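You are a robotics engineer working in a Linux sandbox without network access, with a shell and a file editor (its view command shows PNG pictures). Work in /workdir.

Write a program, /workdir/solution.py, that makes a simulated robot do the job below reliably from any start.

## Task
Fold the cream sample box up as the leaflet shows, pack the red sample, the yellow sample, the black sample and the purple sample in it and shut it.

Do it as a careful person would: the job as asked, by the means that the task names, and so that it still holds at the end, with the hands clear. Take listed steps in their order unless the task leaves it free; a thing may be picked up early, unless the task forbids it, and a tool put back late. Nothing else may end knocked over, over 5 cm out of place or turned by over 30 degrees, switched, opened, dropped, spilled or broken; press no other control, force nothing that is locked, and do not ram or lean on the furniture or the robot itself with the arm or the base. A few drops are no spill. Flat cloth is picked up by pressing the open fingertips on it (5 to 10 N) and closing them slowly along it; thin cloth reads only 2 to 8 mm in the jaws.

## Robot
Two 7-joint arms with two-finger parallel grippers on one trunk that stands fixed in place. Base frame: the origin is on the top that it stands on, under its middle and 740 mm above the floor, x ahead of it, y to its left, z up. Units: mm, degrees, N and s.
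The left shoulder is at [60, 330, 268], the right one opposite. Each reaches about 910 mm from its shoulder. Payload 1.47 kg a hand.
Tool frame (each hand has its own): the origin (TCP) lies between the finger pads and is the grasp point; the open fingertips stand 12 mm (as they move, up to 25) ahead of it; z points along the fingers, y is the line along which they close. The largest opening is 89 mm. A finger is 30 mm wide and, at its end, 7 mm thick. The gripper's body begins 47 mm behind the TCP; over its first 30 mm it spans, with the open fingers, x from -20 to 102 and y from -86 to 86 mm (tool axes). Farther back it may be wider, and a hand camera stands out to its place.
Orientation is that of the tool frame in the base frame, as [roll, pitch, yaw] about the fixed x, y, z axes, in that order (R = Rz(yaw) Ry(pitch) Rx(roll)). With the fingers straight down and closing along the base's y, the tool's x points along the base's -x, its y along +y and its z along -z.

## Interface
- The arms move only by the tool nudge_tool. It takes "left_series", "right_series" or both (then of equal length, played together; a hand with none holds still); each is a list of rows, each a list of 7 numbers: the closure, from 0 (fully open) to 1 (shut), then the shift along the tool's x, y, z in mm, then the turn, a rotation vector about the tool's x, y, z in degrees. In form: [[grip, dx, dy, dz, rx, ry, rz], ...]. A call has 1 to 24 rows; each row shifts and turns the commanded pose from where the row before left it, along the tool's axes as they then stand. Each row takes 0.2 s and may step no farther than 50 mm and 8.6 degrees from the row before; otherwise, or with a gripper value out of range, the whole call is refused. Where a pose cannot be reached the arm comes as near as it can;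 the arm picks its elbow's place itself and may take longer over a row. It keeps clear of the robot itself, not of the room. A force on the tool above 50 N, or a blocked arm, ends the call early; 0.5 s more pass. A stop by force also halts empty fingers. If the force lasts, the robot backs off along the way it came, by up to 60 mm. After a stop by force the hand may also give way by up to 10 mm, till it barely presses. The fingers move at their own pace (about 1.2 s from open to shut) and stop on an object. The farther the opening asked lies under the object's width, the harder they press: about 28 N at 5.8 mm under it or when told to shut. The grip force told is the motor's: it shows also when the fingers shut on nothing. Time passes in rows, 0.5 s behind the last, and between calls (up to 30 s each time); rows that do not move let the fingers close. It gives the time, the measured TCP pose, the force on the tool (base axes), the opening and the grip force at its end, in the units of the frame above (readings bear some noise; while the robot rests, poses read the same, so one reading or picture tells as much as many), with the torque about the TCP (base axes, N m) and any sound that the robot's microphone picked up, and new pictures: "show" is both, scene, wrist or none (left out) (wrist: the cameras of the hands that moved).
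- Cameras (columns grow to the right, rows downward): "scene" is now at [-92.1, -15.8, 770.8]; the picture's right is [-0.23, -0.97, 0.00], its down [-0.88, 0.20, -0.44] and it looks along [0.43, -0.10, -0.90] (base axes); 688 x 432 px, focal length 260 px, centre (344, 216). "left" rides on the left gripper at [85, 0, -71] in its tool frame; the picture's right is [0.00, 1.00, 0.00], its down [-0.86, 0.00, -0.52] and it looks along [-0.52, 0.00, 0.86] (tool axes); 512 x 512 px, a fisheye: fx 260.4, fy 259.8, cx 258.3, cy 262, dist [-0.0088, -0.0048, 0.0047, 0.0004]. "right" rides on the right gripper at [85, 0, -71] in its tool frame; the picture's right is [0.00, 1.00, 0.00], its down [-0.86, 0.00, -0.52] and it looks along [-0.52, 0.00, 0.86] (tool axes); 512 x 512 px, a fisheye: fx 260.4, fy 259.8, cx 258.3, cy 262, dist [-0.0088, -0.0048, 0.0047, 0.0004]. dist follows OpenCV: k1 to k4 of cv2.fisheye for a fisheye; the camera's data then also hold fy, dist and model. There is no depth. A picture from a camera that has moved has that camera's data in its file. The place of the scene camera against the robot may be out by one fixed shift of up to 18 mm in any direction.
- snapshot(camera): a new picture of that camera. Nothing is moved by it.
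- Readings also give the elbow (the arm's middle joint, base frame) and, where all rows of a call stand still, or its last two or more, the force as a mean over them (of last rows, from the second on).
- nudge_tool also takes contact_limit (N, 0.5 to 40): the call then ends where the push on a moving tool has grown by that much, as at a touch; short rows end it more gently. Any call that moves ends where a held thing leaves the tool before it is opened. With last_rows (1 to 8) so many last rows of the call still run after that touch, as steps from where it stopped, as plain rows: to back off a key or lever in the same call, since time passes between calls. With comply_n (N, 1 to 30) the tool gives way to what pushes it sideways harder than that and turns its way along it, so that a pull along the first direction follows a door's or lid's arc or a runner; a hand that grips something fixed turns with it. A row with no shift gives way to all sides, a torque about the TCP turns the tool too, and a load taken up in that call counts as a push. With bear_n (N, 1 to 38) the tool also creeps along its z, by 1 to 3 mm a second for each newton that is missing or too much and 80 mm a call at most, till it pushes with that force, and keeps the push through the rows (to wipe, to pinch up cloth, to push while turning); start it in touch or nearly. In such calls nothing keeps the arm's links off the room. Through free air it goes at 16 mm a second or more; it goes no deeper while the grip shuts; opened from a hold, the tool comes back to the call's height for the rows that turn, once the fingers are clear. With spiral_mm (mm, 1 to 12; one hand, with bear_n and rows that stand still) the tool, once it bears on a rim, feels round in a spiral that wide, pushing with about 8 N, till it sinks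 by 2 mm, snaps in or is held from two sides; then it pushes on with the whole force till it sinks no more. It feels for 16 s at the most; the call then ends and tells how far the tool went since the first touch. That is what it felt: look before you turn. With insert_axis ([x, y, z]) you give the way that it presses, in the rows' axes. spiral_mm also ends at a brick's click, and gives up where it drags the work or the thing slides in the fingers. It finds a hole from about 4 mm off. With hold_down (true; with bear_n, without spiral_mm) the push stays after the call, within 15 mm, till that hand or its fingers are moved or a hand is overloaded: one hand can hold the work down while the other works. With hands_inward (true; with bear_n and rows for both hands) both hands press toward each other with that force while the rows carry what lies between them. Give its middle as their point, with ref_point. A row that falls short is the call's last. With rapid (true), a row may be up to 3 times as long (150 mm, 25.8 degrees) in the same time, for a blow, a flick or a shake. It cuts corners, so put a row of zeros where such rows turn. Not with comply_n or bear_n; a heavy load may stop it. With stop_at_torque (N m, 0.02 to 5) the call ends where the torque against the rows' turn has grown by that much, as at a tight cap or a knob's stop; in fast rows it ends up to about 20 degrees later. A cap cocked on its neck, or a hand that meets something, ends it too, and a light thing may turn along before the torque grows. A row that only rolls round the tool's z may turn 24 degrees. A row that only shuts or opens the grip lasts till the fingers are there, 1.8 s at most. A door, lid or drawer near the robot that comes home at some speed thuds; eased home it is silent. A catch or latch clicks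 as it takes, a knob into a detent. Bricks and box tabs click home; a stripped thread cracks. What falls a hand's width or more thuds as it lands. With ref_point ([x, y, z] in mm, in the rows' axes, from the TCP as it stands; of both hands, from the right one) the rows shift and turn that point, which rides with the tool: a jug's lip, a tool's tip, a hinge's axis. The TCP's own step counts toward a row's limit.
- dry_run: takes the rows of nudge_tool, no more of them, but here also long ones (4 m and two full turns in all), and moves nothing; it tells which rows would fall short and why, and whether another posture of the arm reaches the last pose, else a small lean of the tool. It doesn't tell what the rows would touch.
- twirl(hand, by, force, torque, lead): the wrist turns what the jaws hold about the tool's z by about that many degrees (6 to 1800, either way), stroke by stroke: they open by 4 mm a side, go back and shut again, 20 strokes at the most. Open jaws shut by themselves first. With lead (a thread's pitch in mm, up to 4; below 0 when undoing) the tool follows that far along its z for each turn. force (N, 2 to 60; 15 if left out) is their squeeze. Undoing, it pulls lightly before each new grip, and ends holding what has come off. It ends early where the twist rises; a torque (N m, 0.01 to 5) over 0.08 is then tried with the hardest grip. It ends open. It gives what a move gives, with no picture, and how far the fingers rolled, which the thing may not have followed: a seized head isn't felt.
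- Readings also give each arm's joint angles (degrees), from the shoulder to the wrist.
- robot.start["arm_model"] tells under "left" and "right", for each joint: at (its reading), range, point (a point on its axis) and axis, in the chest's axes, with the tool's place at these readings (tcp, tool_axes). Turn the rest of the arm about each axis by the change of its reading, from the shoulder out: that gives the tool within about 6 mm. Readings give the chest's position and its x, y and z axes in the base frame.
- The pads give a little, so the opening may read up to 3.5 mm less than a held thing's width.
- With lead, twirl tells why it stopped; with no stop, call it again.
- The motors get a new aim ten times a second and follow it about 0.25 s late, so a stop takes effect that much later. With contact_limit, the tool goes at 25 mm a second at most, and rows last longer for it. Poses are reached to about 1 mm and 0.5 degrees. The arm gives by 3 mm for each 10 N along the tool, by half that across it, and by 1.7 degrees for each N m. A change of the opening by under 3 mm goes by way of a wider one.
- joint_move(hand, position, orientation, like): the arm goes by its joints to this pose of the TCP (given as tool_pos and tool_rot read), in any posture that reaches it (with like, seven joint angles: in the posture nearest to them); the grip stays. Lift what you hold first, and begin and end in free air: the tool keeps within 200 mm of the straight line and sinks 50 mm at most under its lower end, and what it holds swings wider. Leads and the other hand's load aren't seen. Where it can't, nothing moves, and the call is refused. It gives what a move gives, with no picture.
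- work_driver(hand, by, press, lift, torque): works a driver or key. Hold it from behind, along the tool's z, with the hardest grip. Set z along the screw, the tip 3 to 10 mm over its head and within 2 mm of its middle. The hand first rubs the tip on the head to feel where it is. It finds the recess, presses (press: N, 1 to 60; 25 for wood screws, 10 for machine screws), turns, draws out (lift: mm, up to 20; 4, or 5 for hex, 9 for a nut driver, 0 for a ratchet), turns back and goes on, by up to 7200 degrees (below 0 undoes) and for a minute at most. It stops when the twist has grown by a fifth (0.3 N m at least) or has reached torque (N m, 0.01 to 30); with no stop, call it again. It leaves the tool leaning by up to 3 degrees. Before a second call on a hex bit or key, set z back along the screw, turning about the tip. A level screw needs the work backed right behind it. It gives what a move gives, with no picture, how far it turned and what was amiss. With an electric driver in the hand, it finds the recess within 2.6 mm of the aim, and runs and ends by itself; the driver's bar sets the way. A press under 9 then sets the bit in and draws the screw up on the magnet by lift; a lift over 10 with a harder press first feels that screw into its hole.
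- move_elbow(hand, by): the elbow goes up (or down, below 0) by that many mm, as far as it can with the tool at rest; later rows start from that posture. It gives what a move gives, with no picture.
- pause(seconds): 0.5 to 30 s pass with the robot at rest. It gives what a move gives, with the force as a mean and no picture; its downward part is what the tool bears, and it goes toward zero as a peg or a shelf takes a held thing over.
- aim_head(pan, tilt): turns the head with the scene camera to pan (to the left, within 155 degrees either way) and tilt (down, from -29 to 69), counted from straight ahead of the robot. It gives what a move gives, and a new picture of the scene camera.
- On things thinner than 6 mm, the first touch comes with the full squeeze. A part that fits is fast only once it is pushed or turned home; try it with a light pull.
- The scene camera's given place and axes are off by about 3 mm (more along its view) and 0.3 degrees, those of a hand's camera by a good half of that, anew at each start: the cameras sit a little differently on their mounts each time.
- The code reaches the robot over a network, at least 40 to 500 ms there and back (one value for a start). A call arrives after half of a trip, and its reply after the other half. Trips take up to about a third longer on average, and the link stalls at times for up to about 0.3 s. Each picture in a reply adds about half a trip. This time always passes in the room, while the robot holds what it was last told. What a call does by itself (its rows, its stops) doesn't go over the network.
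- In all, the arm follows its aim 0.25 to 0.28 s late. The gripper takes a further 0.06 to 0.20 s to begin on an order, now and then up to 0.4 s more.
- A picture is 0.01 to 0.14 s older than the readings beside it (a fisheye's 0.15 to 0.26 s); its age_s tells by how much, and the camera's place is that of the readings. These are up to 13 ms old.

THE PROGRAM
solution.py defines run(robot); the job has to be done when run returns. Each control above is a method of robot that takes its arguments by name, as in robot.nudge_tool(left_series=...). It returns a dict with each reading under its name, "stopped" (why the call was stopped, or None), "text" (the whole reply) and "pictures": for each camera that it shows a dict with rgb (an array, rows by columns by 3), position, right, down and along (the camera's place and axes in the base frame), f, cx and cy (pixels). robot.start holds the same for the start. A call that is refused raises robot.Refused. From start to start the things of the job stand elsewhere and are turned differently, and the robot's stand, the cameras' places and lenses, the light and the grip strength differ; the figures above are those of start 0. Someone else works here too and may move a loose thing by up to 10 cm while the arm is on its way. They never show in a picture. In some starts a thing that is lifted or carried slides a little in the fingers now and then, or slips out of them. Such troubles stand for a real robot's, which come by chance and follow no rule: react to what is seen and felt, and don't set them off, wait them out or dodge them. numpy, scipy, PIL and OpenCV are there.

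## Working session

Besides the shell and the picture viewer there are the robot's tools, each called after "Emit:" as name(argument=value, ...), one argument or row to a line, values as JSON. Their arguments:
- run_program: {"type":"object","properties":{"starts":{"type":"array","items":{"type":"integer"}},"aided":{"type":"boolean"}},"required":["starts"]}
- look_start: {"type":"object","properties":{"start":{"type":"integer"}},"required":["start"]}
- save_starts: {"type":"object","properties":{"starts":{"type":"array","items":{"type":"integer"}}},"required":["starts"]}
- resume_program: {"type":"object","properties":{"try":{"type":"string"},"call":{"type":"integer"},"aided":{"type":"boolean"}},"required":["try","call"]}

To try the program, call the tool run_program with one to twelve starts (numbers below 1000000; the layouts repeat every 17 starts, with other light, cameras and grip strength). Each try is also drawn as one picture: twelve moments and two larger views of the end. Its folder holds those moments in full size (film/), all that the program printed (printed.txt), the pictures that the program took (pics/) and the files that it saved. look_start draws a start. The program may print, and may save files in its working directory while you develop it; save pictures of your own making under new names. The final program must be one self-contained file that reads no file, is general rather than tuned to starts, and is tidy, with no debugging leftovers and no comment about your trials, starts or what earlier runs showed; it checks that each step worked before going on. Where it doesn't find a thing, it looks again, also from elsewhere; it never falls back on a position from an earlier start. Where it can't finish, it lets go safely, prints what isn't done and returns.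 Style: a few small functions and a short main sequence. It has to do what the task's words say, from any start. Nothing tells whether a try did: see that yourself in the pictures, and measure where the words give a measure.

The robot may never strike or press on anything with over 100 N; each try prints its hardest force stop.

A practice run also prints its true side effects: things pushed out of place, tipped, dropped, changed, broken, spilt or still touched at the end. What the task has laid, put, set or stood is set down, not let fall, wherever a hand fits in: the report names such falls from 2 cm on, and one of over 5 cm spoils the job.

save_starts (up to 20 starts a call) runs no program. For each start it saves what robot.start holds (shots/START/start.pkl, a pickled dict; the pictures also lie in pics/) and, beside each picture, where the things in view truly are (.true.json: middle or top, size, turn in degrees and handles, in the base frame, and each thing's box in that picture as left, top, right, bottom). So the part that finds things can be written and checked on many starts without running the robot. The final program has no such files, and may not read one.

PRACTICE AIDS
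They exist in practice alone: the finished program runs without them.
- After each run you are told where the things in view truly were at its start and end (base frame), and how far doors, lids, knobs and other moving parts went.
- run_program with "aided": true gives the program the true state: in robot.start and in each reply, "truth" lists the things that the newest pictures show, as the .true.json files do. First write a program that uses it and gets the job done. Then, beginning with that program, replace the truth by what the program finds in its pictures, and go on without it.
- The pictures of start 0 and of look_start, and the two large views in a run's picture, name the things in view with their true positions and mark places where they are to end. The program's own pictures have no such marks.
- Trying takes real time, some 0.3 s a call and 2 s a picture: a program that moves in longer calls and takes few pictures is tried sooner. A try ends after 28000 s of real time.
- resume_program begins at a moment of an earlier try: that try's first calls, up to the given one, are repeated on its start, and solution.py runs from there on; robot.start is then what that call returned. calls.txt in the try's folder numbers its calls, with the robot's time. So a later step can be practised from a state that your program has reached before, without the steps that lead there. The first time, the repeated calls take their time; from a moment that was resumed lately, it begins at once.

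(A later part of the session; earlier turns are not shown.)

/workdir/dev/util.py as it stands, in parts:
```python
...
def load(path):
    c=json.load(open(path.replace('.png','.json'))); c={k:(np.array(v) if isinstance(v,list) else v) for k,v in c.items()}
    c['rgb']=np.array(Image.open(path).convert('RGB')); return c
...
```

```bash
cd /workdir/dev; cat lib0.py lib1.py lib2.py model.py exp.py
```

```text
import numpy as np, cv2, time
from scipy.spatial.transform import Rotation as Rot

def rpy2R(rpy): return Rot.from_euler('xyz', rpy, degrees=True).as_matrix()
def R2rpy(R): return Rot.from_matrix(R).as_euler('xyz', degrees=True).tolist()
def unit(v):
    v=np.asarray(v,float); return v/np.linalg.norm(v)
def frame(z,x):
    z=unit(z); x=unit(np.asarray(x,float)-z*np.dot(x,z)); return np.column_stack([x,np.cross(z,x),z])
def project(cam,P):
    P=np.atleast_2d(np.asarray(P,float))-np.asarray(cam['position'])
    x,y,z=P@np.asarray(cam['right']),P@np.asarray(cam['down']),P@np.asarray(cam['along'])
    if cam.get('model')=='fisheye':
        r=np.hypot(x,y); th=np.arctan2(r,z); k=cam['dist']
        d=th*(1+k[0]*th**2+k[1]*th**4+k[2]*th**6+k[3]*th**8)/np.maximum(r,1e-9)
        return np.column_stack([cam['cx']+cam['f']*x*d,cam['cy']+cam['fy']*y*d])
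    return np.column_stack([cam['cx']+cam['f']*x/z,cam['cy']+cam['f']*y/z])
def rays(cam,uv):
    uv=np.atleast_2d(np.asarray(uv,float))
    a=(uv[:,0]-cam['cx'])/cam['f']; b=(uv[:,1]-cam['cy'])/cam.get('fy',cam['f'])
    if cam.get('model')=='fisheye':
        d=np.hypot(a,b); th=d.copy(); k=cam['dist']
        for _ in range(6): th=d/(1+k[0]*th**2+k[1]*th**4+k[2]*th**6+k[3]*th**8)
        s=np.sin(th)/np.maximum(d,1e-9); v=np.column_stack([a*s,b*s,np.cos(th)])
    else: v=np.column_stack([a,b,np.ones_like(a)])
    v=v@np.array([cam['right'],cam['down'],cam['along']])
    return v/np.linalg.norm(v,axis=1)[:,None]
def on_plane(cam,uv,z=0):
    v=rays(cam,uv); p=np.asarray(cam['position'],float)
    return p+v*((z-p[2])/v[:,2])[:,None]

def T(R,p):
    M=np.eye(4);M[:3,:3]=R;M[:3,3]=p;return M
def RZ(a): return Rot.from_euler('z',a,degrees=True).as_matrix()
def RX(a): return Rot.from_euler('x',a,degrees=True).as_matrix()
def RY(a): return Rot.from_euler('y',a,degrees=True).as_matrix()
def tipz(g):
    a=np.radians(40.15-48.7*g); return 12+55*np.cos(a)-42.04
def gap_of(g):
    return 2*(9+55*np.sin(np.radians(40.15-48.7*g)))
class Rig:
    def __init__(s,robot):
        s.robot=robot;s.r=robot.start
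        s.grip={h:float(np.clip(1-s.r[h+'_finger_gap']/89,0,1)) for h in('left','right')}
        for h in s.grip:
            if s.grip[h]>0.97:s.grip[h]=1.0
            if s.grip[h]<0.03:s.grip[h]=0.0
        s.cmd={h:s.pose(h) for h in('left','right')}
    def pose(s,h): return T(rpy2R(s.r[h+'_tool_rot']),s.r[h+'_tool_pos'])
    def force(s,h): return np.array(s.r[h+'_force'])
    def rows(s,h,path,step,turn):
        cur=s.cmd[h];out=[];g=s.grip[h]
        for item in path:
            M,g1=(item if isinstance(item,tuple) else (item,g))
            if M is None:M=cur
            rv=Rot.from_matrix(cur[:3,:3].T@M[:3,:3]).as_rotvec();d=M[:3,3]-cur[:3,3]
            n=max(1,int(np.ceil(max(np.linalg.norm(d)/step,np.degrees(np.linalg.norm(rv))/turn)-1e-6)))
            for k in range(n):
                out.append([float(g+(g1-g)*(k+1)/n)]+(cur[:3,:3].T@d/n).tolist()+np.degrees(rv/n).tolist())
                cur=T(cur[:3,:3]@Rot.from_rotvec(rv/n).as_matrix(),cur[:3,3]+d/n)
            g=g1
        return out,cur,g
    def go(s,left=None,right=None,step=40,turn=8,**kw):
        rows={};end={}
        for h,p in(('left',left),('right',right)):
            if p is not None:
                rows[h],end[h],s.grip[h]=s.rows(h,p if isinstance(p,list) else [p],step,turn)
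        n=max(len(v) for v in rows.values())
        for h,v in rows.items(): v+= [[v[-1][0]]+[0]*6]*(n-len(v))
        for i in range(0,n,24):
            s.r=s.robot.nudge_tool(**{h+'_series':v[i:i+24] for h,v in rows.items()},**kw)
            if s.r['stopped']:break
        for h in rows: s.cmd[h]=s.pose(h) if (s.r['stopped'] or 'bear_n' in kw or np.linalg.norm(s.force(h))<2.0) else end[h]
        if s.r['stopped'] and 'passed its limit' in s.r['stopped']: raise RuntimeError(s.r['stopped'])
        return s.r['stopped']
    def jump(s,h,M,like=None):
        kw={} if like is None else {'like':list(like)}
        s.r=s.robot.joint_move(hand=h,position=M[:3,3].tolist(),orientation=R2rpy(M[:3,:3]),**kw);s.cmd[h]=M.copy()
    def snap(s,c):
        r=s.robot.snapshot(camera=c);s.truth=r.get('truth');return r['pictures'][c]
    def angles(s,tr=None):
        tr=tr or s.truth
        return {t['name'][17:] or 'box':(t['now'] if 'now' in t else (t['centre'],t['yaw'],t['tilt'])) for t in tr if t['name'].startswith('cream') and 'centre' in t}
    def say(s,h,B=np.eye(4),tag=''):
        M=np.linalg.inv(B)@s.pose(h);C=np.linalg.inv(B)@s.cmd[h]
        print(tag,h[0],'t',s.r['time'],'p',M[:3,3].round(1),'err',(M-C)[:3,3].round(1),'F',(B[:3,:3].T@s.force(h)).round(1),'gap',s.r[h+'_finger_gap'],s.r['stopped'] or '')
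def box_truth(tr):
    t={x['name']:x for x in tr}['cream sample box'];return T(RZ(t['yaw']),t['centre'][:2]+[0])

class Kin:
    def __init__(s,start,h):
        m=start['arm_model'][h];c=np.array(start['chest position'])
        s.at=np.array(m['at']);s.lim=np.array(m['range']);s.pt=np.array(m['point'])+c
        s.ax=np.array([unit(a) for a in m['axis']]);s.M=T(frame(m['tool_axes'][2],m['tool_axes'][0]),np.array(m['tcp'])+c)
        s.K=[np.array([[0,-a[2],a[1]],[a[2],0,-a[0]],[-a[1],a[0],0]]) for a in s.ax]
        s.sign=1 if h=='right' else -1
    def fk(s,q):
        R=np.eye(3);p=np.zeros(3);P=[];A=[]
        for i,d in enumerate(np.radians(q-s.at)):
            P.append(R@s.pt[i]+p);A.append(R@s.ax[i]);K=s.K[i]
            Ri=np.eye(3)+np.sin(d)*K+(1-np.cos(d))*K@K
            p=p+R@(s.pt[i]-Ri@s.pt[i]);R=R@Ri
        return T(R,p)@s.M,np.array(P),np.array(A)
    def ik(s,M,q,ref=None,n=60):
        q=np.array(q,float)
        for it in range(n):
            F,P,A=s.fk(q)
            e=np.r_[(M[:3,3]-F[:3,3])/300,Rot.from_matrix(M[:3,:3]@F[:3,:3].T).as_rotvec()]
            J=np.vstack([np.cross(A,F[:3,3]-P).T/300,A.T]);Ji=J.T@np.linalg.inv(J@J.T+1e-3*np.eye(6))
            dq=Ji@e
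            if it<n-10: dq+=(np.eye(7)-Ji@J)@np.radians(np.array([0,0,-q[2],0,0,0,0]))*0.3
            q=np.clip(q+np.degrees(dq*min(1,0.4/max(np.abs(dq).max(),1e-9))),s.lim[:,0]+3,s.lim[:,1]-3)
        return q,np.linalg.norm(e)*300
    def natural(s,M):
        d=M[:3,3]-M[:3,2]*250-s.pt[0];a=np.degrees(np.arctan2(d[1],d[0]))*s.ax[0][2]
        sols=[s.ik(M,[a,10,0,130,0,50,j]) for j in(0,-110,110)]
        return min(sols,key=lambda t:t[1]*10+abs(t[0][6])*0.05+abs(t[0][4])*0.1)
MODEL={'arm_model': {'left': {'at': [22.98, 5.77, 15.21, 102.18, -1.59, 72.25, -141.4], 'range': [[-175.0, 175.0], [-116.0, 118.0], [-175.0, 175.0], [-3.0, 181.0], [-175.0, 175.0], [-95.0, 178.0], [-175.0, 175.0]], 'point': [[60.0, 330.0, 0.0], [60.0, 330.0, 0.0], [87.1, 318.5, 291.5], [128.2, 286.1, 286.5], [402.9, 69.6, 255.8], [402.9, 69.6, 255.8], [462.3, 22.2, 158.8]], 'axis': [[0.0, 0.0, -1.0], [0.3903, 0.9207, 0.0], [-0.0926, 0.0393, -0.9949], [0.617, 0.7865, -0.0264], [-0.7444, 0.5942, 0.3048], [0.6239, 0.7815, 0.0001], [0.0, -0.0001, 1.0]], 'slides': [False, False, False, False, False, False, False], 'tcp': [462.3, 22.2, 9.0], 'tool_axes': [[-1.0, -0.0001, 0.0], [-0.0001, 1.0, 0.0001], [0.0, 0.0001, -1.0]]}, 'right': {'at': [-68.44, -21.23, 51.16, 122.94, 17.29, 71.47, 155.13], 'range': [[-175.0, 175.0], [-116.0, 118.0], [-175.0, 175.0], [-3.0, 181.0], [-175.0, 175.0], [-95.0, 178.0], [-175.0, 175.0]], 'point': [[60.0, -330.0, 0.0], [60.0, -330.0, 0.0], [21.0, -231.3, 273.2], [70.3, -244.8, 285.1], [396.0, -370.5, 246.9], [396.0, -370.5, 246.9], [465.1, -402.6, 150.0]], 'axis': [[0.0, 0.0, 1.0], [0.9301, 0.3674, 0.0], [-0.133, 0.3368, 0.9321], [0.3165, 0.9057, -0.2821], [0.8605, -0.3992, -0.3164], [0.4208, 0.9072, -0.0002], [0.0013, -0.0008, -1.0]], 'slides': [False, False, False, False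, False, False, False], 'tcp': [465.3, -402.7, 0.2], 'tool_axes': [[-1.0, 0.0003, -0.0013], [0.0003, 1.0, -0.0008], [0.0013, -0.0008, -1.0]]}}, 'chest position': [-0.0, -0.1, 268.1]}

np.set_printoptions(suppress=True,linewidth=150)
class Exp(Rig):
    def __init__(s,robot,B=None):
        super().__init__(Logged(robot));s.K=None;s.B=B
        s.K={h:Kin(robot.start if 'arm_model' in robot.start else MODEL,h) for h in('left','right')}
    def P(s,p,z=(0,0,-1),x=(0,1,0),tip=23.5,off=(0,0)):
        R=frame(z,x);return s.B@T(R,np.array(p)-R@np.array([off[0],off[1],tip]))
    def nat(s,h,M):
        q,e=s.K[h].natural(M);s.jump(h,M,q)
        if e>1 or s.r['stopped']:print('JUMP',q.round(),e,s.r['stopped'])
    def st(s,h,tag='',keys=None,cam=None):
        M=np.linalg.inv(s.B)@s.pose(h);C=np.linalg.inv(s.B)@s.cmd[h]
        a=''
        if cam: s.snap(cam);a=s.angles()
        elif s.r.get('truth'): a=s.angles(s.r['truth'])
        if a and keys is not None: a=' '.join(f"{''.join(w[0] for w in k.split())}={v}" for k,v in sorted(a.items()) if any(x in k for x in keys))
        st=s.r['stopped'] or ''
        snd=[l for l in s.r['text'].split('\n') if 'sound' in l or 'click' in l]
        print(tag,h[0],(M[:3,3]+M[:3,2]*23.5).round(1),'e',(M-C)[:3,3].round(1),'F',(s.B[:3,:3].T@s.force(h)).round(1),a,st[:90],*snd)
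    def hold(s,h,n):
        s.go(**{h:[s.cmd[h]]*3},bear_n=n,hold_down=True)
    def find(s,tr=None):
        tr=tr or s.r.get('truth') or s.truth
        L={'left side':(-86.5,0),'right side':(86.5,0),'front wall':(0,-66.5),'back wall':(0,66.5)}
        t={x['name']:x for x in tr};b=t['cream sample box'];a=[];w=[]
        for k,v in L.items():
            if 'cream sample box '+k in t: a.append(v);w.append(t['cream sample box '+k]['pivot'][:2])
        a.append((0,0));w.append(b['centre'][:2]);a=np.array(a,float);w=np.array(w,float)
        yaw=b['yaw']
        if len(a)>3:
            A=a-a.mean(0);W=w-w.mean(0);yaw=np.degrees(np.arctan2((A[:,0]*W[:,1]-A[:,1]*W[:,0]).sum(),(A*W).sum()))
        R=RZ(yaw);s.B=T(R,np.r_[w.mean(0)-R[:2,:2]@a.mean(0),0]);return s.B
    def A(s,tag='',cam='scene'):
        s.snap(cam);a=s.angles();b=a.pop('box',None)
        print(tag,b,' '.join(f"{''.join(w[0] for w in k.split())}={v:.0f}" for k,v in sorted(a.items()) if abs(v)>0.9))

class Logged:
    def __init__(s,robot):
        s._r=robot;s.start=robot.start;s.Refused=robot.Refused;s._f=open('log.txt','w');s._n=0
    def __getattr__(s,name):
        def call(**kw):
            s._n+=1
            short={k:(len(v) if k.endswith('series') else v) for k,v in kw.items()}
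            try: r=getattr(s._r,name)(**kw)
            except s.Refused as e:
                s._f.write(f'#{s._n} {name} {short} REFUSED {e}\n');s._f.flush();raise
            s._f.write(f'#{s._n} {name} {short} t={r.get("time")} STOP={r.get("stopped")}\n')
            if name!='snapshot':
                for h in('left','right'):
                    if h+'_tool_pos' in r: s._f.write(f"    {h[0]} {r[h+'_tool_pos']} {r[h+'_tool_rot']} F{r[h+'_force']} g{r[h+'_finger_gap']} q{r[h+'_joint angles']}\n")
                for l in r['text'].split('\n'):
                    if l.strip() and not l.startswith(('left_','right_','time','chest','head')): s._f.write('    | '+l[:400]+'\n')
            s._f.flush();return r
        return call
```

```bash
cd /workdir/dev; cat ops.py; echo -------; cat t1.py; echo ------; cat t_close.py
```

```text
UP=np.array([0,0,1.])
def cs(d): return np.array([np.cos(np.radians(d)),np.sin(np.radians(d))])
def padder(g,o,u,xdir,tilt=10,grip=0.6,gap=36.3,side=1):
    o=np.array([o[0],o[1],1.5]);u=np.array([u[0],u[1],0.]);t=np.radians(tilt)
    z=-UP*np.cos(t)-u*np.sin(t);R=frame(z,xdir);sg=np.sign(R[:,1]@u)*side
    return lambda a,b:g.P(o+u*a+UP*b,z,xdir,tipz(grip),(0,sg*gap/2))
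def flap(g,h,o,u,L,xdir,over=150,top=55,i0=4,i1=6,tilt=10,grip=0.6,gap=36.3,rr=28,keys=None,step=6,split=False):
    Q=padder(g,o,u,xdir,tilt,grip,gap)
    g.go(**{h:[(Q(L+6,40),grip),Q(L+6,5)]})
    g.go(**{h:[Q(L+6,-1.3)]},step=3);g.st(h,'down',keys)
    path=[Q(L,-1.3)]+[Q(*((L-np.interp(d,[0,20,top],[i0,i1,3]))*cs(d)+[0,-1.3])) for d in np.arange(0,top+1,5)]
    g.go(**{h:path},step=step);g.st(h,'lifted',keys,cam=h)
    if over>top:
        path=[Q(a,b) for a,b in np.linspace((L-3)*cs(top)+[0,-1.3],(1.5,rr),6)[1:]]
        path+=[Q(*(rr*cs(a)+1.5*cs(a-90))) for a in np.linspace(90,over,8)[1:]]
        g.go(**{h:path},step=step);g.st(h,'folded',keys,cam=h)
    return Q
def ear(g,h,sx,sy,z,xdir,over=140,r=38,zt=14,a0=-50,dwell=5,keys=None):
    R=frame(z,xdir);o=np.array([86.5*sx,63.2*sy,zt])
    def A(a):
        c,s=cs(a);d=np.array([-sx*s,sy*c,0]);n=np.array([sx*c,sy*s,0])
        sup=15*abs(n@R[:,0])+8*abs(n@R[:,1])+1.5
        return o+r*d+sup*n
    g.go(**{h:[(g.P(A(a0)+[0,0,50],z,xdir),1)]});g.go(**{h:[g.P(A(a0),z,xdir)]},step=20)
    g.go(**{h:[g.P(A(a),z,xdir) for a in np.linspace(a0,30,7)[1:]]},step=12);g.st(h,'ear30',keys,cam=h)
    g.go(**{h:[g.P(A(a),z,xdir) for a in np.linspace(30,over,10)[1:]]},step=12)
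    g.r=g.robot.pause(seconds=dwell);g.st(h,'earmax',keys,cam=h)
    g.go(**{h:[g.P(A(a),z,xdir) for a in np.linspace(over,60,5)[1:]]+[g.P(A(60)+[0,0,55],z,xdir)]},step=25);g.st(h,'earrest',keys,cam=h)
def grip_for(gap): return (40.15-np.degrees(np.arcsin((gap/2-9)/55)))/48.7
def chain(t1,t2,r,off=0):
    a=t1+t2
    return 45*cs(t1)+6.8*cs(t1+t2/2)+r*cs(a)+off*cs(a-90)
FK=['box','front','side','wall top','inner']
def front_lift(g,h,xdir):
    def Q(a,b,t,gap=50):
        gr=grip_for(gap+2) if gap>3 else 1
        return (padder(g,(0,-66.5),(0,-1),xdir,t,gr,gap)(a,b),gr)
    g.go(**{h:[Q(103,40,2)]});g.go(**{h:[Q(103,4,2)]},step=20)
    path=[Q(103,-2,4),Q(96,-2,4),Q(93,-1.8,4)]+[Q(*((48.5,-1.3)+(48-i)*cs(a)),t) for a,i,t in((4,5,0.5),(8,6,-2.5),(14,6.5,-3),(20,7,-2),(28,7.5,0),(36,7.5,2),(45,7.5,4),(55,7.5,6),(65,7,7))]
    g.go(**{h:path},step=9);g.st(h,'pass1',FK,cam=h)
    g.go(**{h:[Q(80,42,7),Q(100,30,7),Q(102,1,7)]},step=20);g.st(h,'back',FK,cam=h)
    g.go(**{h:[Q(49.5+47*cs(a)[0]+d,47*cs(a)[1]-m,7) for a,m,d in((14,10,0),(25,11,0),(35,12,0),(45,13,0),(55,14,0),(65,15,1),(75,17,2),(85,20,3))]},step=10);g.st(h,'pass2',FK,cam=h)
    g.go(**{h:[Q(53,22,4,25),Q(52.5,22,0,3),(None,1),(None,1)]},step=10);g.st(h,'pinched',FK,cam=h)
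    g.go(**{h:[Q(*(chain(a,0,0)*0+45*cs(a)+6.8*cs(a+20-a/6)+19*cs(90+t)+(1.5-1.5*cs(a)[0],0)),-t,3) for a,t in zip(np.linspace(8,92,9),np.linspace(0,12,9))]},step=10)
    g.r=g.robot.pause(seconds=2);g.st(h,'over',FK,cam=h)
    g.go(**{h:[Q(30,75,0,40),Q(50,80,7,50),Q(50,115,7,50)]},step=15);g.st(h,'rest',FK,cam=h)
def front_crease(g,h,xdir):
    C=lambda a,b:(padder(g,(0,-66.5),(0,-1),xdir,12,1,0)(a,b),1)
    g.go(**{h:[C(62,110),(None,1),(None,1)]});g.go(**{h:[C(62,50)]},step=20)
    g.go(**{h:[C(a,b) for a,b in((32,52),(12,60),(-4,61),(-12,56))]},step=9);g.st(h,'flat',FK,cam=h)
    g.go(**{h:[C(-13,50),C(-14,41)]},step=4);g.r=g.robot.pause(seconds=2);g.st(h,'press',FK,cam=h)
    g.go(**{h:[C(-13,60),C(15,75),C(30,85)]},step=15);g.st(h,'rest',FK,cam=h)
def front_roll(g,h,xdir):
    def I(p,gap,tilt):
        gr=grip_for(gap+2);return (padder(g,(0,-66.5),(0,-1),xdir,tilt,gr,gap+7,side=-1)(*p),gr)
    g.go(**{h:[I((35,80),40,15),I((25,68),40,15)]},step=15)
    g.go(**{h:[I(chain(a,b,r,5),40,15) for a,b,r in((65,70,28),(85,75,28),(92,90,27))]},step=8);g.st(h,'flat',FK,cam=h)
    g.go(**{h:[I(chain(91,b,r,5),gap,t) for b,r,gap,t in((105,27,40,13),(120,27,36,10),(135,28,30,7),(150,30,24,4),(162,33,17,2))]},step=5);g.st(h,'down',FK,cam=h)
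    g.go(**{h:[(g.P((0,-63,12),(0,0,-1),xdir),grip_for(11)),(None,grip_for(11)),(None,grip_for(11))]},step=5);g.st(h,'light',FK,cam=h);print(g.r[h+'_finger_gap'])
    g.go(**{h:[(g.P((0,-63,6),(0,0,-1),xdir),grip_for(7)),(None,grip_for(7)),(None,grip_for(7))]},step=3);g.st(h,'pinch',FK,cam=h);print(g.r[h+'_finger_gap'])
    g.go(**{h:[(None,0.6),(None,0.6),(None,0.6),g.P((0,-63,80),(0,0,-1),xdir)]},step=20);g.st(h,'free',FK,cam=h)
def chain3(fw,wt,tot,r,off=1.5):
    return 45*cs(fw)+6.8*cs(fw+wt)+r*cs(fw+tot)+off*cs(fw+tot-90)
def roll2(g,h,xdir,fw=89,wt=48,r=25):
    def S(t,cam=None): g.st(h,t,['front','side','wall top','inner'],cam=cam);print('   gap',g.r[h+'_finger_gap'],g.r[h+'_finger_force'])
    def I(p,gap,tilt):
        gr=grip_for(gap+2);return (padder(g,(0,-66.5),(0,-1),xdir,tilt,gr,gap,side=-1)(*p),gr)
    W=lambda y,z:g.P((0,y,z),(0,0,-1),xdir)
    g.go(**{h:[I((62,100),40,12),I((50,78),40,12),I((30,74),40,12)]},step=15)
    g.go(**{h:[I(chain3(a,wt,b,r,o),40,12) for a,b,o in((60,85,6),(70,85,3),(80,85,1.5),(fw,90,1.5))]},step=8);S('flat')
    g.go(**{h:[I(chain3(fw,wt,b,r),gap,t) for b,gap,t in((105,38,11),(120,35,9),(135,30,6),(150,23,3))]},step=5);S('150')
    g.go(**{h:[I(chain3(fw,wt,b,r),gap,t) for b,gap,t in((160,18.5,1),(170,14.5,0),(180,10,0))]},step=3);S('180',h)
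    g.go(**{h:[W(-63.5,23)]},step=2);S('down1')
    g.go(**{h:[W(-63.5,18)]},step=2);S('down2')
    g.go(**{h:[(None,1)]});S('hard')
    g.go(**{h:[W(-63.5,12)]},step=2);S('down3',h)
    g.go(**{h:[(None,0.6)]});g.go(**{h:[W(-63,80)]},step=20);S('free',h)
def roll3(g,h,xdir,fw=88,wt=42,x0=0,pre=((45,15,40,36),(65,20,50,36),(85,25,60,37),(89,35,75,38))):
    def S(t,cam=None): g.st(h,t,['front','side','wall top','inner'],cam=cam);print('   gap',g.r[h+'_finger_gap'],g.r[h+'_finger_force'])
    def I(p,gap,tilt):
        gr=grip_for(gap+2);return (padder(g,(x0,-66.5),(0,-1),xdir,tilt,gr,gap,side=-1)(*p),gr)
    def J(b,r,t):
        p=chain3(fw,wt,b,r);return I(p,(45*cs(fw)[0]+1.5-p[0])/cs(t)[0],t)
    W=lambda y,z:g.P((0,y,z),(0,0,-1),xdir)
    g.go(**{h:[I((62,110),50,15),I(chain3(*pre[0],12),50,15)]},step=20)
    g.go(**{h:[I(chain3(a,w,b,r,5),50,15) for a,w,b,r in pre]+[J(90,38,15)]},step=8);S('flat')
    g.go(**{h:[J(*a) for a in((105,36,12),(120,33,9),(135,28,6))]},step=5);S('135')
    g.go(**{h:[J(*a) for a in((150,24,3),(165,21,1))]},step=3);S('165')
    g.go(**{h:[J(180,20,0)]},step=3);S('180',h)
def side(g,h,sx,xdir=(0,1,0),n=18):
    k=['left side','left front'] if sx<0 else ['right side','right front']
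    Q=flap(g,h,(86.5*sx,0),(sx,0),45,xdir,over=0,keys=k,tilt=7)
    A=lambda a,rr=30:Q(*(rr*cs(a)+1.5*cs(a-90)))
    g.go(**{h:[Q(1.5,30)]+[A(a) for a in(100,112,125,138)]},step=8);g.st(h,'138',k)
    C=lambda a,b:(g.P((sx*(86.5+a),0,b+1.5),(-0.1*sx,0,-1),xdir),1)
    g.go(**{h:[A(115),A(90),Q(15,34),C(22,52),(None,1),C(22,36)]},step=15);g.st(h,'off',k)
    g.go(**{h:[C(*(37*cs(a)+o*cs(a-90))) for a,o in((90,7),(110,6),(130,4),(145,2.5),(160,2))]},step=10);g.st(h,'160',k)
    g.go(**{h:[C(-35,8),C(-35,4)]},step=3);g.st(h,'press',k)
    g.r=g.robot.pause(seconds=4);g.st(h,'max',k,cam=h)
    g.go(**{h:[C(*(37*cs(a)+o*cs(a-90))) for a,o in((150,4),(120,8),(85,9))]+[C(15,70)]},step=20);g.st(h,'rest',k,cam=h)
def nudge_side(g,h,sx,xdir=(0,1,0)):
    k=['left side','left front'] if sx<0 else ['right side','right front']
    C=lambda a,b:(g.P((sx*(86.5+a),0,b+1.5),(-0.1*sx,0,-1),xdir),1)
    g.go(**{h:[C(25,65),C(25,28)]},step=25);g.go(**{h:[C(6,28)]},step=6);g.st(h,'push',k)
    g.go(**{h:[C(20,28),C(20,65)]},step=25);g.st(h,'rest',k,cam=h)
def raise_flap(g,h,o,u,L,xdir,k,over=135,tilt=7,m=12):
    Q=padder(g,o,u,xdir,tilt,0.6,36.3)
    g.go(**{h:[(Q(L+6,40),0.6),Q(L+6,5)]})
    path=[Q(L+6,1.5),Q(L+6,-1.3),Q(L,-1.3)]+[Q(*((L-np.interp(d,[0,20,60],[4,6,4]))*cs(d)+[0,-1.3])) for d in np.arange(0,61,6)]
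    g.go(**{h:path},step=6);g.st(h,'pass1',k)
    g.go(**{h:[Q(L*0.85,L*0.8),Q(L+8,L*0.6),Q(L+8,2)]},step=20);g.st(h,'back',k)
    E=lambda a:Q(*(L*cs(a)+1.5*cs(a-90)-m*cs(90-tilt)))
    A=lambda a:Q(*((L-m)*cs(a)+1.5*cs(a-90)))
    g.go(**{h:[E(a) for a in(21,31,41,51,61,72,83)]+[A(a) for a in np.arange(96,over+1,13)]},step=10);g.st(h,'pass2',k)
    return Q,A
def side(g,h,sx,xdir=(0,1,0),n=18):
    k=['left side','left front'] if sx<0 else ['right side','right front']
    Q,A=raise_flap(g,h,(86.5*sx,0),(sx,0),45,xdir,k,over=123)
    C=lambda a,b:(g.P((sx*(86.5+a),0,b+1.5),(-0.1*sx,0,-1),xdir),1)
    g.go(**{h:[A(100),A(75),Q(24,30),Q(26,50),C(35,52),(None,1),C(33,30)]},step=15);g.st(h,'off',k)
    g.go(**{h:[C(*(36*cs(a)+o*cs(a-90))) for a,o in((70,9),(90,7),(110,6),(130,4),(145,2.5),(160,2))]},step=10);g.st(h,'160',k)
    g.go(**{h:[C(-35,8),C(-35,4)]},step=3);g.st(h,'press',k)
    g.r=g.robot.pause(seconds=4);g.st(h,'max',k,cam=h)
    g.go(**{h:[C(*(36*cs(a)+o*cs(a-90))) for a,o in((150,4),(120,8),(85,9))]+[C(15,70)]},step=20);g.st(h,'rest',k,cam=h)
def closed_flap(g,h,o,u,L,xdir,k,over=160,tilt=7,m=12,dwell=5,deep=3):
    Q=padder(g,o,u,xdir,tilt,1,-13)
    g.go(**{h:[(Q(L+6,40),1),Q(L+6,5)]})
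    path=[Q(L+6,1.5),Q(L+6,-1.3),Q(L,-1.3)]+[Q(*((L-np.interp(d,[0,20,60],[4,6,4]))*cs(d)+[0,-1.3])) for d in np.arange(0,61,6)]
    g.go(**{h:path},step=6);g.st(h,'pass1',k)
    g.go(**{h:[Q(L*0.85,L*0.8),Q(L+8,L*0.6),Q(L+8,2)]},step=20);g.st(h,'back',k)
    E=lambda a:Q(*(L*cs(a)+1.5*cs(a-90)-m*cs(90-tilt)))
    A=lambda a,o=1.5:Q(*((L-m)*cs(a)+o*cs(a-90)))
    g.go(**{h:[E(a) for a in(21,31,41,51,61,72,83)]+[A(a) for a in np.arange(96,140,13)]},step=10);g.st(h,'pass2',k)
    g.go(**{h:[A(a) for a in np.linspace(135,over,4)[1:]]+[A(over,1.5-deep)]},step=5);g.st(h,'over',k)
    g.r=g.robot.pause(seconds=dwell);g.st(h,'max',k)
    g.go(**{h:[A(a,3) for a in(150,130,110,90,75)]+[Q(12,L+20)]},step=20);g.st(h,'rest',k,cam=h)
def seek(g,h,Q,L,u):
    g.go(**{h:[(Q(L+9,40),0.6),Q(L+9,5)]})
    ub=g.B[:3,:3]@np.r_[u,0]
    for d in(4,8,12):
        g.go(**{h:[Q(L+9,1),Q(L+9,-1.3),Q(L-d,-1.3)] if d==4 else [Q(L-d,-1.3)]},step=5)
        f=g.force(h)@ub;sh=(g.pose(h)-Q(L,-1.3))[:3,3]@ub
        print('seek',d,round(f,1),round(sh,1),g.force(h)[2],g.pose(h)[2,3]-Q(L,-1.3)[2,3])
        if f>5:break
    g.B=g.B.copy();g.B[:3,3]+=ub*sh
def fold_flap(g,h,o,u,L,xdir,k,over=160,tilt=7,m=12,dwell=5,deep=3):
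    Q=padder(g,o,u,xdir,tilt,0.6,36.3)
    seek(g,h,Q,L,u)
    path=[Q(*((L-np.interp(d,[0,20,60],[4,6,4]))*cs(d)+[0,-1.3])) for d in np.arange(0,61,6)]
    g.go(**{h:path},step=6);g.st(h,'pass1',k)
    C=padder(g,o,u,xdir,tilt,1,-13)
    g.go(**{h:[Q(L*0.85,L*0.8),Q(L+8,L*0.8),(C(L+12,L*0.8),1),C(L+12,L*0.6),C(L+8,2)]},step=15);g.st(h,'back',k)
    E=lambda a:C(*(L*cs(a)+1.5*cs(a-90)-m*cs(90-tilt)))
    A=lambda a,o=1.5:C(*((L-m)*cs(a)+o*cs(a-90)))
    g.go(**{h:[E(a) for a in(21,31,41,51,61,72,83)]+[A(a) for a in np.arange(96,140,13)]},step=10);g.st(h,'pass2',k)
    g.go(**{h:[A(a) for a in np.linspace(135,over,4)[1:]]+[A(over,1.5-deep)]},step=5);g.st(h,'over',k)
    g.r=g.robot.pause(seconds=dwell);g.st(h,'max',k)
    g.go(**{h:[A(a,3) for a in(150,130,110,90,75)]+[C(12,L+20)]},step=20);g.st(h,'rest',k,cam=h)
def fold2(g,h,o,u,L,xdir,k,over=160,m=11,dwell=5,deep=2,N=11,t2=22):
    Q=padder(g,o,u,xdir,4.5,0.4,53.5);ub=g.B[:3,:3]@np.r_[u,0]
    g.go(**{h:[(Q(L+10,40),0.4),Q(L+10,5)]})
    d=8
    for n in range(4):
        g.go(**{h:([Q(L+10,-4),Q(L+9,-4)] if n==0 else [])+[Q(L-d,-4)]},step=5)
        f=g.force(h)@ub;sh=(g.pose(h)-Q(L,-2))[:3,3]@ub
        print('seek',d,round(f,1),round(sh,1),g.force(h)[2],(g.pose(h)-Q(L,-1.5))[2,3])
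        if f>N-1 or n==3:break
        d+=min(6,(N+0.5-f)/1.4)
    sh+=0.2*f;g.B=g.B.copy();g.B[:3,3]+=ub*sh;i=d+sh;print('i',i)
    path=[Q(*((L-np.interp(d,[0,35,70],[i,i,4]))*cs(d)+[0,-1.3])) for d in np.r_[np.arange(-2.5,36,2.5),np.arange(39,72,5)]]
    g.go(**{h:path},step=6);g.st(h,'pass1',k)
    C=padder(g,o,u,xdir,t2,1,-8)
    g.go(**{h:[Q(L*0.85,L*0.8),Q(L+8,L*0.8+3),Q(L+8,L+8),(C(L+22,L+8),1),(None,1),C(L+12,L*0.6),C(L+8,4)]},step=20);g.st(h,'back',k)
    E=lambda a:C(*(L*cs(a)+1.5*cs(a-90)-m*cs(83)))
    A=lambda a,o=1.5:C(*((L-m)*cs(a)+o*cs(a-90)))
    g.go(**{h:[E(a) for a in(26,33,41,51,61,72,83)]+[A(a) for a in np.arange(96,140,13)]+[A(a) for a in np.linspace(135,over,4)[1:]]+[A(over,1.5-deep)]},step=10);g.st(h,'over',k)
    g.r=g.robot.pause(seconds=dwell);g.st(h,'max',k)
    g.go(**{h:[A(a,3) for a in(150,130,110,90,75)]+[C(12,L+20)]},step=20);g.st(h,'rest',k,cam=h)
def fold3(g,h,o,u,L,k,over=160,m=12,dwell=5,deep=2,N=9,top=56):
    o=np.array([o[0],o[1],1.5]);u3=np.array([u[0],u[1],0.]);ub=g.B[:3,:3]@u3
    Q=lambda a,b:g.P(o+u3*a+UP*b,(0,0,-1),u3,24.0,(-15,0))
    g.go(**{h:[(Q(L+10,40),1),Q(L+10,5)]})
    d=6
    for n in range(4):
        g.go(**{h:([Q(L+10,-3),Q(L+9,-3)] if n==0 else [])+[Q(L-d,-3)]},step=5)
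        f=g.force(h)@ub;sh=(g.pose(h)-Q(L,-2))[:3,3]@ub
        print('seek',d,round(f,1),round(sh,1),g.force(h)[2],(g.pose(h)-Q(L,-1.5))[2,3])
        if f>N-1 or n==3:break
        d+=min(6,(N+0.5-f)/1.6)
    g.B=g.B.copy();g.B[:3,3]+=ub*sh;i=d+sh;print('i',i)
    path=[Q(*((L-np.interp(d,[0,30,top],[i,i,2]))*cs(d)+[0,-1.5])) for d in np.r_[np.arange(0,31,3),np.arange(36,top+1,5)]]
    g.go(**{h:path},step=6);g.st(h,'pass1',k)
    E=lambda a:Q(*(L*cs(a)+1.5*cs(a-90)-[0,m]))
    A=lambda a,o=1.5:Q(*((L-m)*cs(a)+o*cs(a-90)))
    g.go(**{h:[Q(L*0.85,L*0.8),Q(L+3,L*0.6),Q(L+3,2)]},step=20);g.st(h,'back',k)
    g.go(**{h:[E(a) for a in(24,33,41,51,61,72,83)]+[A(a) for a in np.arange(96,over,12)]+[A(over,1.5-deep)]},step=10);g.st(h,'over',k)
    g.r=g.robot.pause(seconds=dwell);g.st(h,'max',k)
    g.go(**{h:[A(a,3) for a in np.linspace(over,0.6*over-15,5)[1:]]+[Q(L*0.8,L+20)]},step=20);g.st(h,'rest',k,cam=h)
def press(g,h,p,z,x,n=9):
    M=lambda d:g.P((p[0],p[1],d),z,x)
    g.go(**{h:[M(90)]});z0=3+15*abs(frame(z,x)[2,0])+5*abs(frame(z,x)[2,1]);g.go(**{h:[M(z0+4)]});g.go(**{h:[M(z0-n)]},step=2);g.st(h,'press',['box'])
def unpress(g,h,up=90):
    M=g.cmd[h].copy();M[2,3]+=up;g.go(**{h:[M]})
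def pass2(g,h,o,u,L,k,over=160,m=12,dwell=5,deep=2):
    o=np.array([o[0],o[1],1.5]);u3=np.array([u[0],u[1],0.])
    Q=lambda a,b:g.P(o+u3*a+UP*b,(0,0,-1),u3,24.0,(-15,0))
    E=lambda a:Q(*(L*cs(a)+1.5*cs(a-90)-[0,m]))
    A=lambda a,o=1.5:Q(*((L-m)*cs(a)+o*cs(a-90)))
    g.nat(h,Q(25,90));g.go(**{h:[Q(25,L-m)]})
    g.go(**{h:[A(a) for a in np.arange(83,140,13)]+[A(a) for a in np.linspace(135,over,4)[1:]]+[A(over,1.5-deep)]},step=10);g.st(h,'over',k)
    g.r=g.robot.pause(seconds=dwell);g.st(h,'max',k)
    g.go(**{h:[A(a,3) for a in(150,130,110,90,75)]+[Q(12,L+50)]},step=20);g.st(h,'rest',k,cam=h)
def backwall(g,h,sx):
    k=['lid','back w'];P=g.P
    def W(be,d=0,a=70,s=21,psi=40):
        p=np.array([66.5,1.5])+(45.1+a-be/90)*cs(be)+s*cs(be+90);th=be*0.82;ax=cs(th+90-psi);p=p+d*ax
        return P((82.3*sx,p[0],p[1]),(0,-ax[0],-ax[1]),(0,*cs(th-psi)),20)
    G=grip_for(30)
    g.nat(h,W(0,80));g.go(**{h:[(W(0,40),G),W(0,0)]},step=20);g.go(**{h:[(None,1)]});g.st(h,'pinch',k)
    g.go(**{h:[W(x) for x in np.linspace(0,91,14)[1:]]},step=16)
    g.r=g.robot.pause(seconds=3);g.st(h,'max',k)
    g.go(**{h:[W(80),W(68),W(58),W(48)]},step=25)
    g.go(**{h:[(None,G)]});g.go(**{h:[W(48,60)]},step=20);g.st(h,'rest',k,cam='scene')
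-------
def run(robot):
    g=Exp(robot);g.snap('scene');g.find(g.truth);P=g.P;X=(1,0,0);Y=(0,1,0);h='right'
    g.grip['right']=1;g.grip['left']=1;Z=(0,0.25,-1)
    g.go(left=[P((-60,135,100),(0.15,-0.1,-1),(-1,0,0))]);press(g,'left',(0,148),Z,(-1,0,0),10)
    g.find();g.nat(h,P((0,297,70),(0,0,-1),Y))
    fold3(g,h,(0,234.1),(0,1),37.5,['lid'],over=103,m=12,dwell=3,deep=0)
    if g.angles().get('lid flap',0)<30:return
    unpress(g,'left');g.nat('left',P((-145,188,110),(0,0,-1),(-1,0,0)))
    Z=(-0.15,0,-1)
    g.go(right=[P((0,260,100),(0,0,-1),Y)]);g.nat('right',P((35,185,100),Z,X));press(g,'right',(35,185),Z,X,10)
    g.snap('scene');g.find(g.truth)
    fold3(g,'left',(-82,188),(-1,0),37.5,['lid'],over=151,deep=1,m=14)
    unpress(g,'right');g.go(right=[P((100,230,130),(0,0,-1),X)]);g.go(left=[P((-110,150,120),(0,0,-1),(-1,0,0))])
    press(g,'left',(-30,-14),(0.25,0.05,-1),(-1,0,0),6);g.snap('scene');g.find(g.truth)
    backwall(g,h,1)
    g.go(right=[(P((100,240,220),(0,0,-1),Y),1)])
    M=g.cmd['left'].copy();M[0,3]+=60;g.go(left=[M],step=8);g.st('left','drag',['box'])
    unpress(g,'left');g.A('end')
------
def run(robot):
    g=Exp(robot);g.snap('scene');g.find(g.truth);P=g.P;X=(1,0,0);Y=(0,1,0);h='right'
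    g.grip['right']=1;g.grip['left']=1;k=['lid','back']
    Z=(0,0.2,-1);S=lambda y,z:P((-45,y,z),Z,(0,-1,0),23.5,(-15,0))
    g.nat('left',S(-75,110));g.go(left=[S(-72,25)],step=25);g.go(left=[S(-68,25)],step=4);g.st('left','stop')
    def C(be,ph,r,t=0,x=30):
        p=np.array([66.5,1.5])+45.1*cs(be)+r*cs(ph)+1.5*cs(ph-90)
        return P((x,p[0],p[1]),(0,-np.sin(np.radians(t)),-np.cos(np.radians(t))),Y,24,(-15,0))
    def K(be,ph,m=18):
        M=C(be,ph,124);M[2,3]-=m;return M
    M=K(40,38);M2=M.copy();M2[2,3]+=80
    g.nat(h,M2);g.go(right=[M])
    for be,ph in((50,55),(60,70),(68,85)):
        g.go(right=[K(be,ph)],step=12);g.st(h,f'{be}/{ph}',k)
    g.go(right=[C(70,92,60,5)],step=15);g.st(h,'slide',k)
    for be,ph in((80,110),(88,125),(92,140),(93,150),(93,160),(93,170),(93,177)):
        g.go(right=[C(be,ph,60,5)],step=8);g.st(h,f'{be}/{ph}',k,cam='scene');print(g.r['left_force'])
```

```bash
cd /workdir; ls runs | tail -8; ls runs/070*/ ; ls runs/069*/film | head -20; ls shots/0 shots/0/pics; cat shots/0/pics/*scene*.true.json | head -c 3500
```

```text
063_start7
064_start7
065_start7
066_start7
067_start7
068_start7
069_start7
070_start7
calls.txt
film
film.png
log.txt
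pics
printed.txt
solution.py
00_749s.png
01_780s.png
02_780s.png
03_781s.png
04_782s.png
05_784s.png
06_784s.png
07_785s.png
08_787s.png
09_810s.png
10_810s.png
11_810s.png
shots/0:
pics
start.pkl

shots/0/pics:
000_left.json
000_left.png
000_left.true.json
000_right.json
000_right.png
000_right.true.json
000_scene.json
000_scene.png
000_scene.true.json
{"time_s": 0.0, "things": [{"name": "cream sample box", "centre": [185.0, -178.0, 2.0], "size": [173.0, 133.0, 3.0], "yaw": -161.0, "tilt": 0, "foot_top_z": [0.0, 3.0], "box": [341, 204, 408, 269]}, {"name": "red sample", "centre": [190.0, 189.0, 18.0], "size": [42.0, 42.0, 20.0], "yaw": -34.0, "tilt": 0, "foot_top_z": [8.0, 28.0], "box": [245, 250, 260, 265]}, {"name": "cream sample box inside", "top": [185.0, -179.0, 3.0], "size": [146.0, 96.0], "yaw": -161.0}, {"name": "yellow sample", "centre": [253.0, 147.0, 18.0], "size": [42.0, 42.0, 20.0], "yaw": -34.0, "tilt": 0, "foot_top_z": [8.0, 28.0], "box": [258, 228, 272, 241]}, {"name": "black sample", "centre": [232.0, 252.0, 18.0], "size": [42.0, 42.0, 20.0], "yaw": -34.0, "tilt": 0, "foot_top_z": [8.0, 28.0], "box": [222, 242, 237, 256]}, {"name": "purple sample", "centre": [295.0, 210.0, 18.0], "size": [42.0, 42.0, 20.0], "yaw": -34.0, "tilt": 0, "foot_top_z": [8.0, 28.0], "box": [235, 220, 250, 233]}, {"name": "cream sample box left front ear", "centre": [259.0, -56.0, 2.0], "handles": [[243.0, -38.0, 2.0]], "moves": "turns", "axis": [0.95, 0.32, 0.0], "pivot": [268.0, -83.0, 2.0], "now": -0.0, "shut_open": [90.0, 0.0], "box": [321, 213, 341, 231]}, {"name": "cream sample box left side", "centre": [288.0, -143.0, 2.0], "moves": "turns", "axis": [0.32, -0.95, 0.0], "pivot": [267.0, -150.0, 2.0], "now": 0.0, "shut_open": [90.0, 0.0], "box": [334, 194, 374, 223]}, {"name":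 "sample board", "centre": [242.0, 200.0, 4.0], "size": [150.0, 150.0, 8.0], "yaw": -34.0, "tilt": 0, "foot_top_z": [0.0, 8.0], "box": [215, 215, 283, 275]}, {"name": "cream sample box left back ear", "centre": [316.0, -227.0, 2.0], "handles": [[314.0, -248.0, 2.0]], "moves": "turns", "axis": [-0.95, -0.32, 0.0], "pivot": [309.0, -202.0, 2.0], "now": 0.0, "shut_open": [90.0, 0.0], "box": [367, 190, 387, 204]}]}
```

View /workdir/start0/pics/000_scene.png

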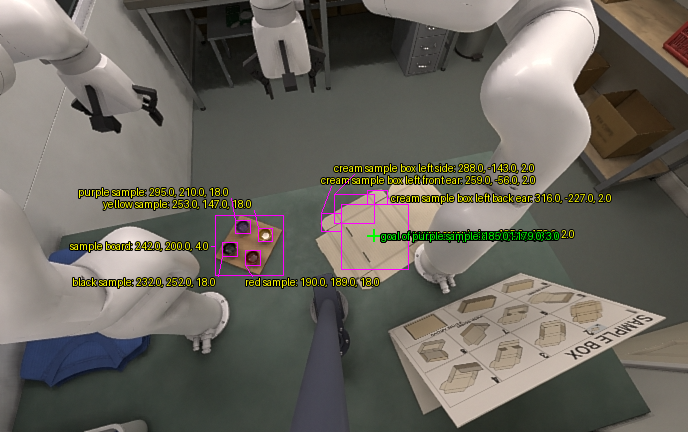

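```bash
cd /workdir; cat dev/util.py; python3 -c "
import pickle,numpy as np
for i in range(17):
    s=pickle.load(open(f'shots/{i}/start.pkl','rb'))
    print(i,np.round(s['left_tool_pos']),np.round(s['left_tool_rot']),np.round(s['right_tool_pos']),np.round(s['right_tool_rot']),s['head pan, tilt'],np.round(s['pictures']['scene']['position']), np.round(s['left_elbow']), np.round(s['right_elbow']))
print(s.keys()); print({k:v for k,v in s['pictures']['left'].items() if k!='rgb'})
"
python3 - <<'E'
import cv2,numpy as np
ims=[cv2.resize(cv2.imread(f'/workdir/shots/{i}/pics/000_scene.png'),(480,301),interpolation=cv2.INTER_AREA) for i in range(17)]
for i,m in enumerate(ims): cv2.putText(m,str(i),(5,25),0,0.9,(0,255,255),2)
ims+= [ims[0]*0]*3
cv2.imwrite('/tmp/all.png',np.vstack([np.hstack(ims[i:i+4]) for i in range(0,20,4)]))
E
```

```text
from lib0 import *
import json,glob
from PIL import Image
def load(path):
    c=json.load(open(path.replace('.png','.json'))); c={k:(np.array(v) if isinstance(v,list) else v) for k,v in c.items()}
    c['rgb']=np.array(Image.open(path).convert('RGB')); return c
def tri(obs):
    A=np.zeros((3,3));b=np.zeros(3)
    for cam,uv in obs:
        v=rays(cam,uv)[0];M=np.eye(3)-np.outer(v,v);A+=M;b+=M@cam['position']
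    return np.linalg.solve(A,b)
def ortho(cam,o,ex,ey,w,h,s=1.0):
    u,v=np.meshgrid(np.arange(int(w*s))/s,np.arange(int(h*s))/s)
    P=np.asarray(o)+u.reshape(-1,1)*ex+v.reshape(-1,1)*ey
    uv=project(cam,P).astype(np.float32).reshape(u.shape+(2,))
    return cv2.remap(cam['rgb'],uv[...,0],uv[...,1],cv2.INTER_CUBIC)
def sheet(ims,cols,out):
    ims=[Image.fromarray(i) if isinstance(i,np.ndarray) else (Image.open(i) if isinstance(i,str) else i) for i in ims]
    w=max(i.width for i in ims);h=max(i.height for i in ims)
    W=Image.new('RGB',(w*cols,h*((len(ims)+cols-1)//cols)))
    for k,i in enumerate(ims): W.paste(i,((k%cols)*w,(k//cols)*h))
    W.save(out)
0 [492. 356. 290.] [ 180.    0. -180.] [462. -22. 337.] [-180.    0. -180.] [-13.1, 64.0] [-92. -16. 771.] [ 71. 301. 563.] [ 126. -284.  555.]
1 [396. 240. 313.] [180.   0. 180.] [ 439. -147.  260.] [180.   0. 180.] [-9.1, 69.3] [-99. -10. 765.] [ -5. 396. 552.] [  93. -391.  558.]
2 [427. 478. 288.] [-180.    0. -180.] [460.  49. 241.] [-180.    0. -180.] [53.9, 68.1] [-123.   51.  766.] [ 73. 243. 553.] [ 158. -245.  538.]
3 [361. 151. 329.] [ 180.    0. -180.] [ 413. -208.  304.] [180.   0. 180.] [-10.9, 64.5] [-92. -13. 770.] [  4. 382. 556.] [  66. -458.  539.]
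4 [391. 376. 342.] [-180.    0. -180.] [463.  10. 309.] [-180.    0. -180.] [1.0, 60.9] [-86.   1. 775.] [ 26. 543. 466.] [ 142. -271.  547.]
5 [509. -16. 279.] [180.   0. 180.] [ 175. -600.  212.] [ 180.    0. -180.] [-5.0, 70.2] [-100.   -5.  764.] [184. 262. 532.] [ 149. -174.  508.]
6 [502. 438. 234.] [-180.    0. -180.] [540.  -4. 243.] [-180.    0. -180.] [4.9, 61.4] [-87.   6. 774.] [ 97. 337. 563.] [ 207. -272.  521.]
7 [462.  22. 277.] [180.   0. 180.] [ 465. -403.  268.] [ 180.    0. -180.] [-14.9, 69.8] [-101.  -16.  764.] [126. 285. 554.] [  69. -245.  551.]
8 [453. 364. 260.] [ 180.    0. -180.] [388. -55. 325.] [ 180.    0. -180.] [6.8, 68.6] [-98.   7. 766.] [ 39. 465. 533.] [  58. -328.  566.]
9 [459.  58. 260.] [-180.    0.  180.] [ 374. -273.  334.] [ 180.    0. -180.] [-24.0, 67.6] [-101.  -26.  767.] [112. 297. 559.] [   8. -489.  514.]
10 [423. 188. 249.] [-180.    0. -180.] [ 364. -145.  325.] [180.   0. 180.] [-7.6, 60.3] [-85. -10. 776.] [ 33. 347. 566.] [  38. -419.  553.]
11 [412. 491. 313.] [-180.    0. -180.] [386.  65. 297.] [ 180.    0. -180.] [14.5, 66.7] [-96.  16. 768.] [ 63. 245. 554.] [ 116. -264.  551.]
12 [400. 492. 332.] [ 180.    0. -180.] [463.   1. 250.] [-180.    0. -180.] [7.4, 65.4] [-93.   9. 769.] [ 30. 278. 559.] [ 141. -273.  549.]
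13 [392. 507. 304.] [-180.    0.  180.] [462.  24. 304.] [180.   0. 180.] [14.7, 66.0] [-95.  17. 769.] [ 20. 298. 560.] [ 144. -262.  543.]
14 [451. 397. 236.] [180.   0. 180.] [462.  33. 243.] [-180.    0. -180.] [-8.7, 58.7] [-83. -12. 778.] [ 47. 295. 563.] [ 151. -255.  541.]
15 [405. 497. 298.] [-180.    0. -180.] [462. -33. 344.] [ 180.    0. -180.] [6.1, 61.8] [-87.   8. 774.] [ 52. 256. 558.] [ 121. -290.  555.]
16 [447. 465. 338.] [-180.    0.  180.] [508. -28. 319.] [-180.    0. -180.] [10.9, 66.9] [-96.  12. 768.] [ 59. 289. 567.] [ 171. -285.  539.]
dict_keys(['stopped', 'text', 'time', 'left_tool_pos', 'left_tool_rot', 'left_force', 'left_moment', 'left_finger_gap', 'left_finger_force', 'left_joint angles', 'left_elbow', 'right_tool_pos', 'right_tool_rot', 'right_force', 'right_moment', 'right_finger_gap', 'right_finger_force', 'right_joint angles', 'right_elbow', 'chest position', 'chest axes', 'head pan, tilt', 'pictures', 'arm_model'])
{'position': array([362.6, 464.6, 409.2]), 'right': array([4.0e-04, 1.0e+00, 2.7e-03]), 'down': array([ 0.8556, -0.0017,  0.5175]), 'along': array([ 0.5175,  0.0021, -0.8556]), 'f': 260.4, 'cx': 258.3, 'cy': 262.0, 'fy': 259.8, 'dist': array([-0.0088, -0.0048,  0.0047,  0.0004]), 'model': 'fisheye', 'age_s': 0.204}
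```

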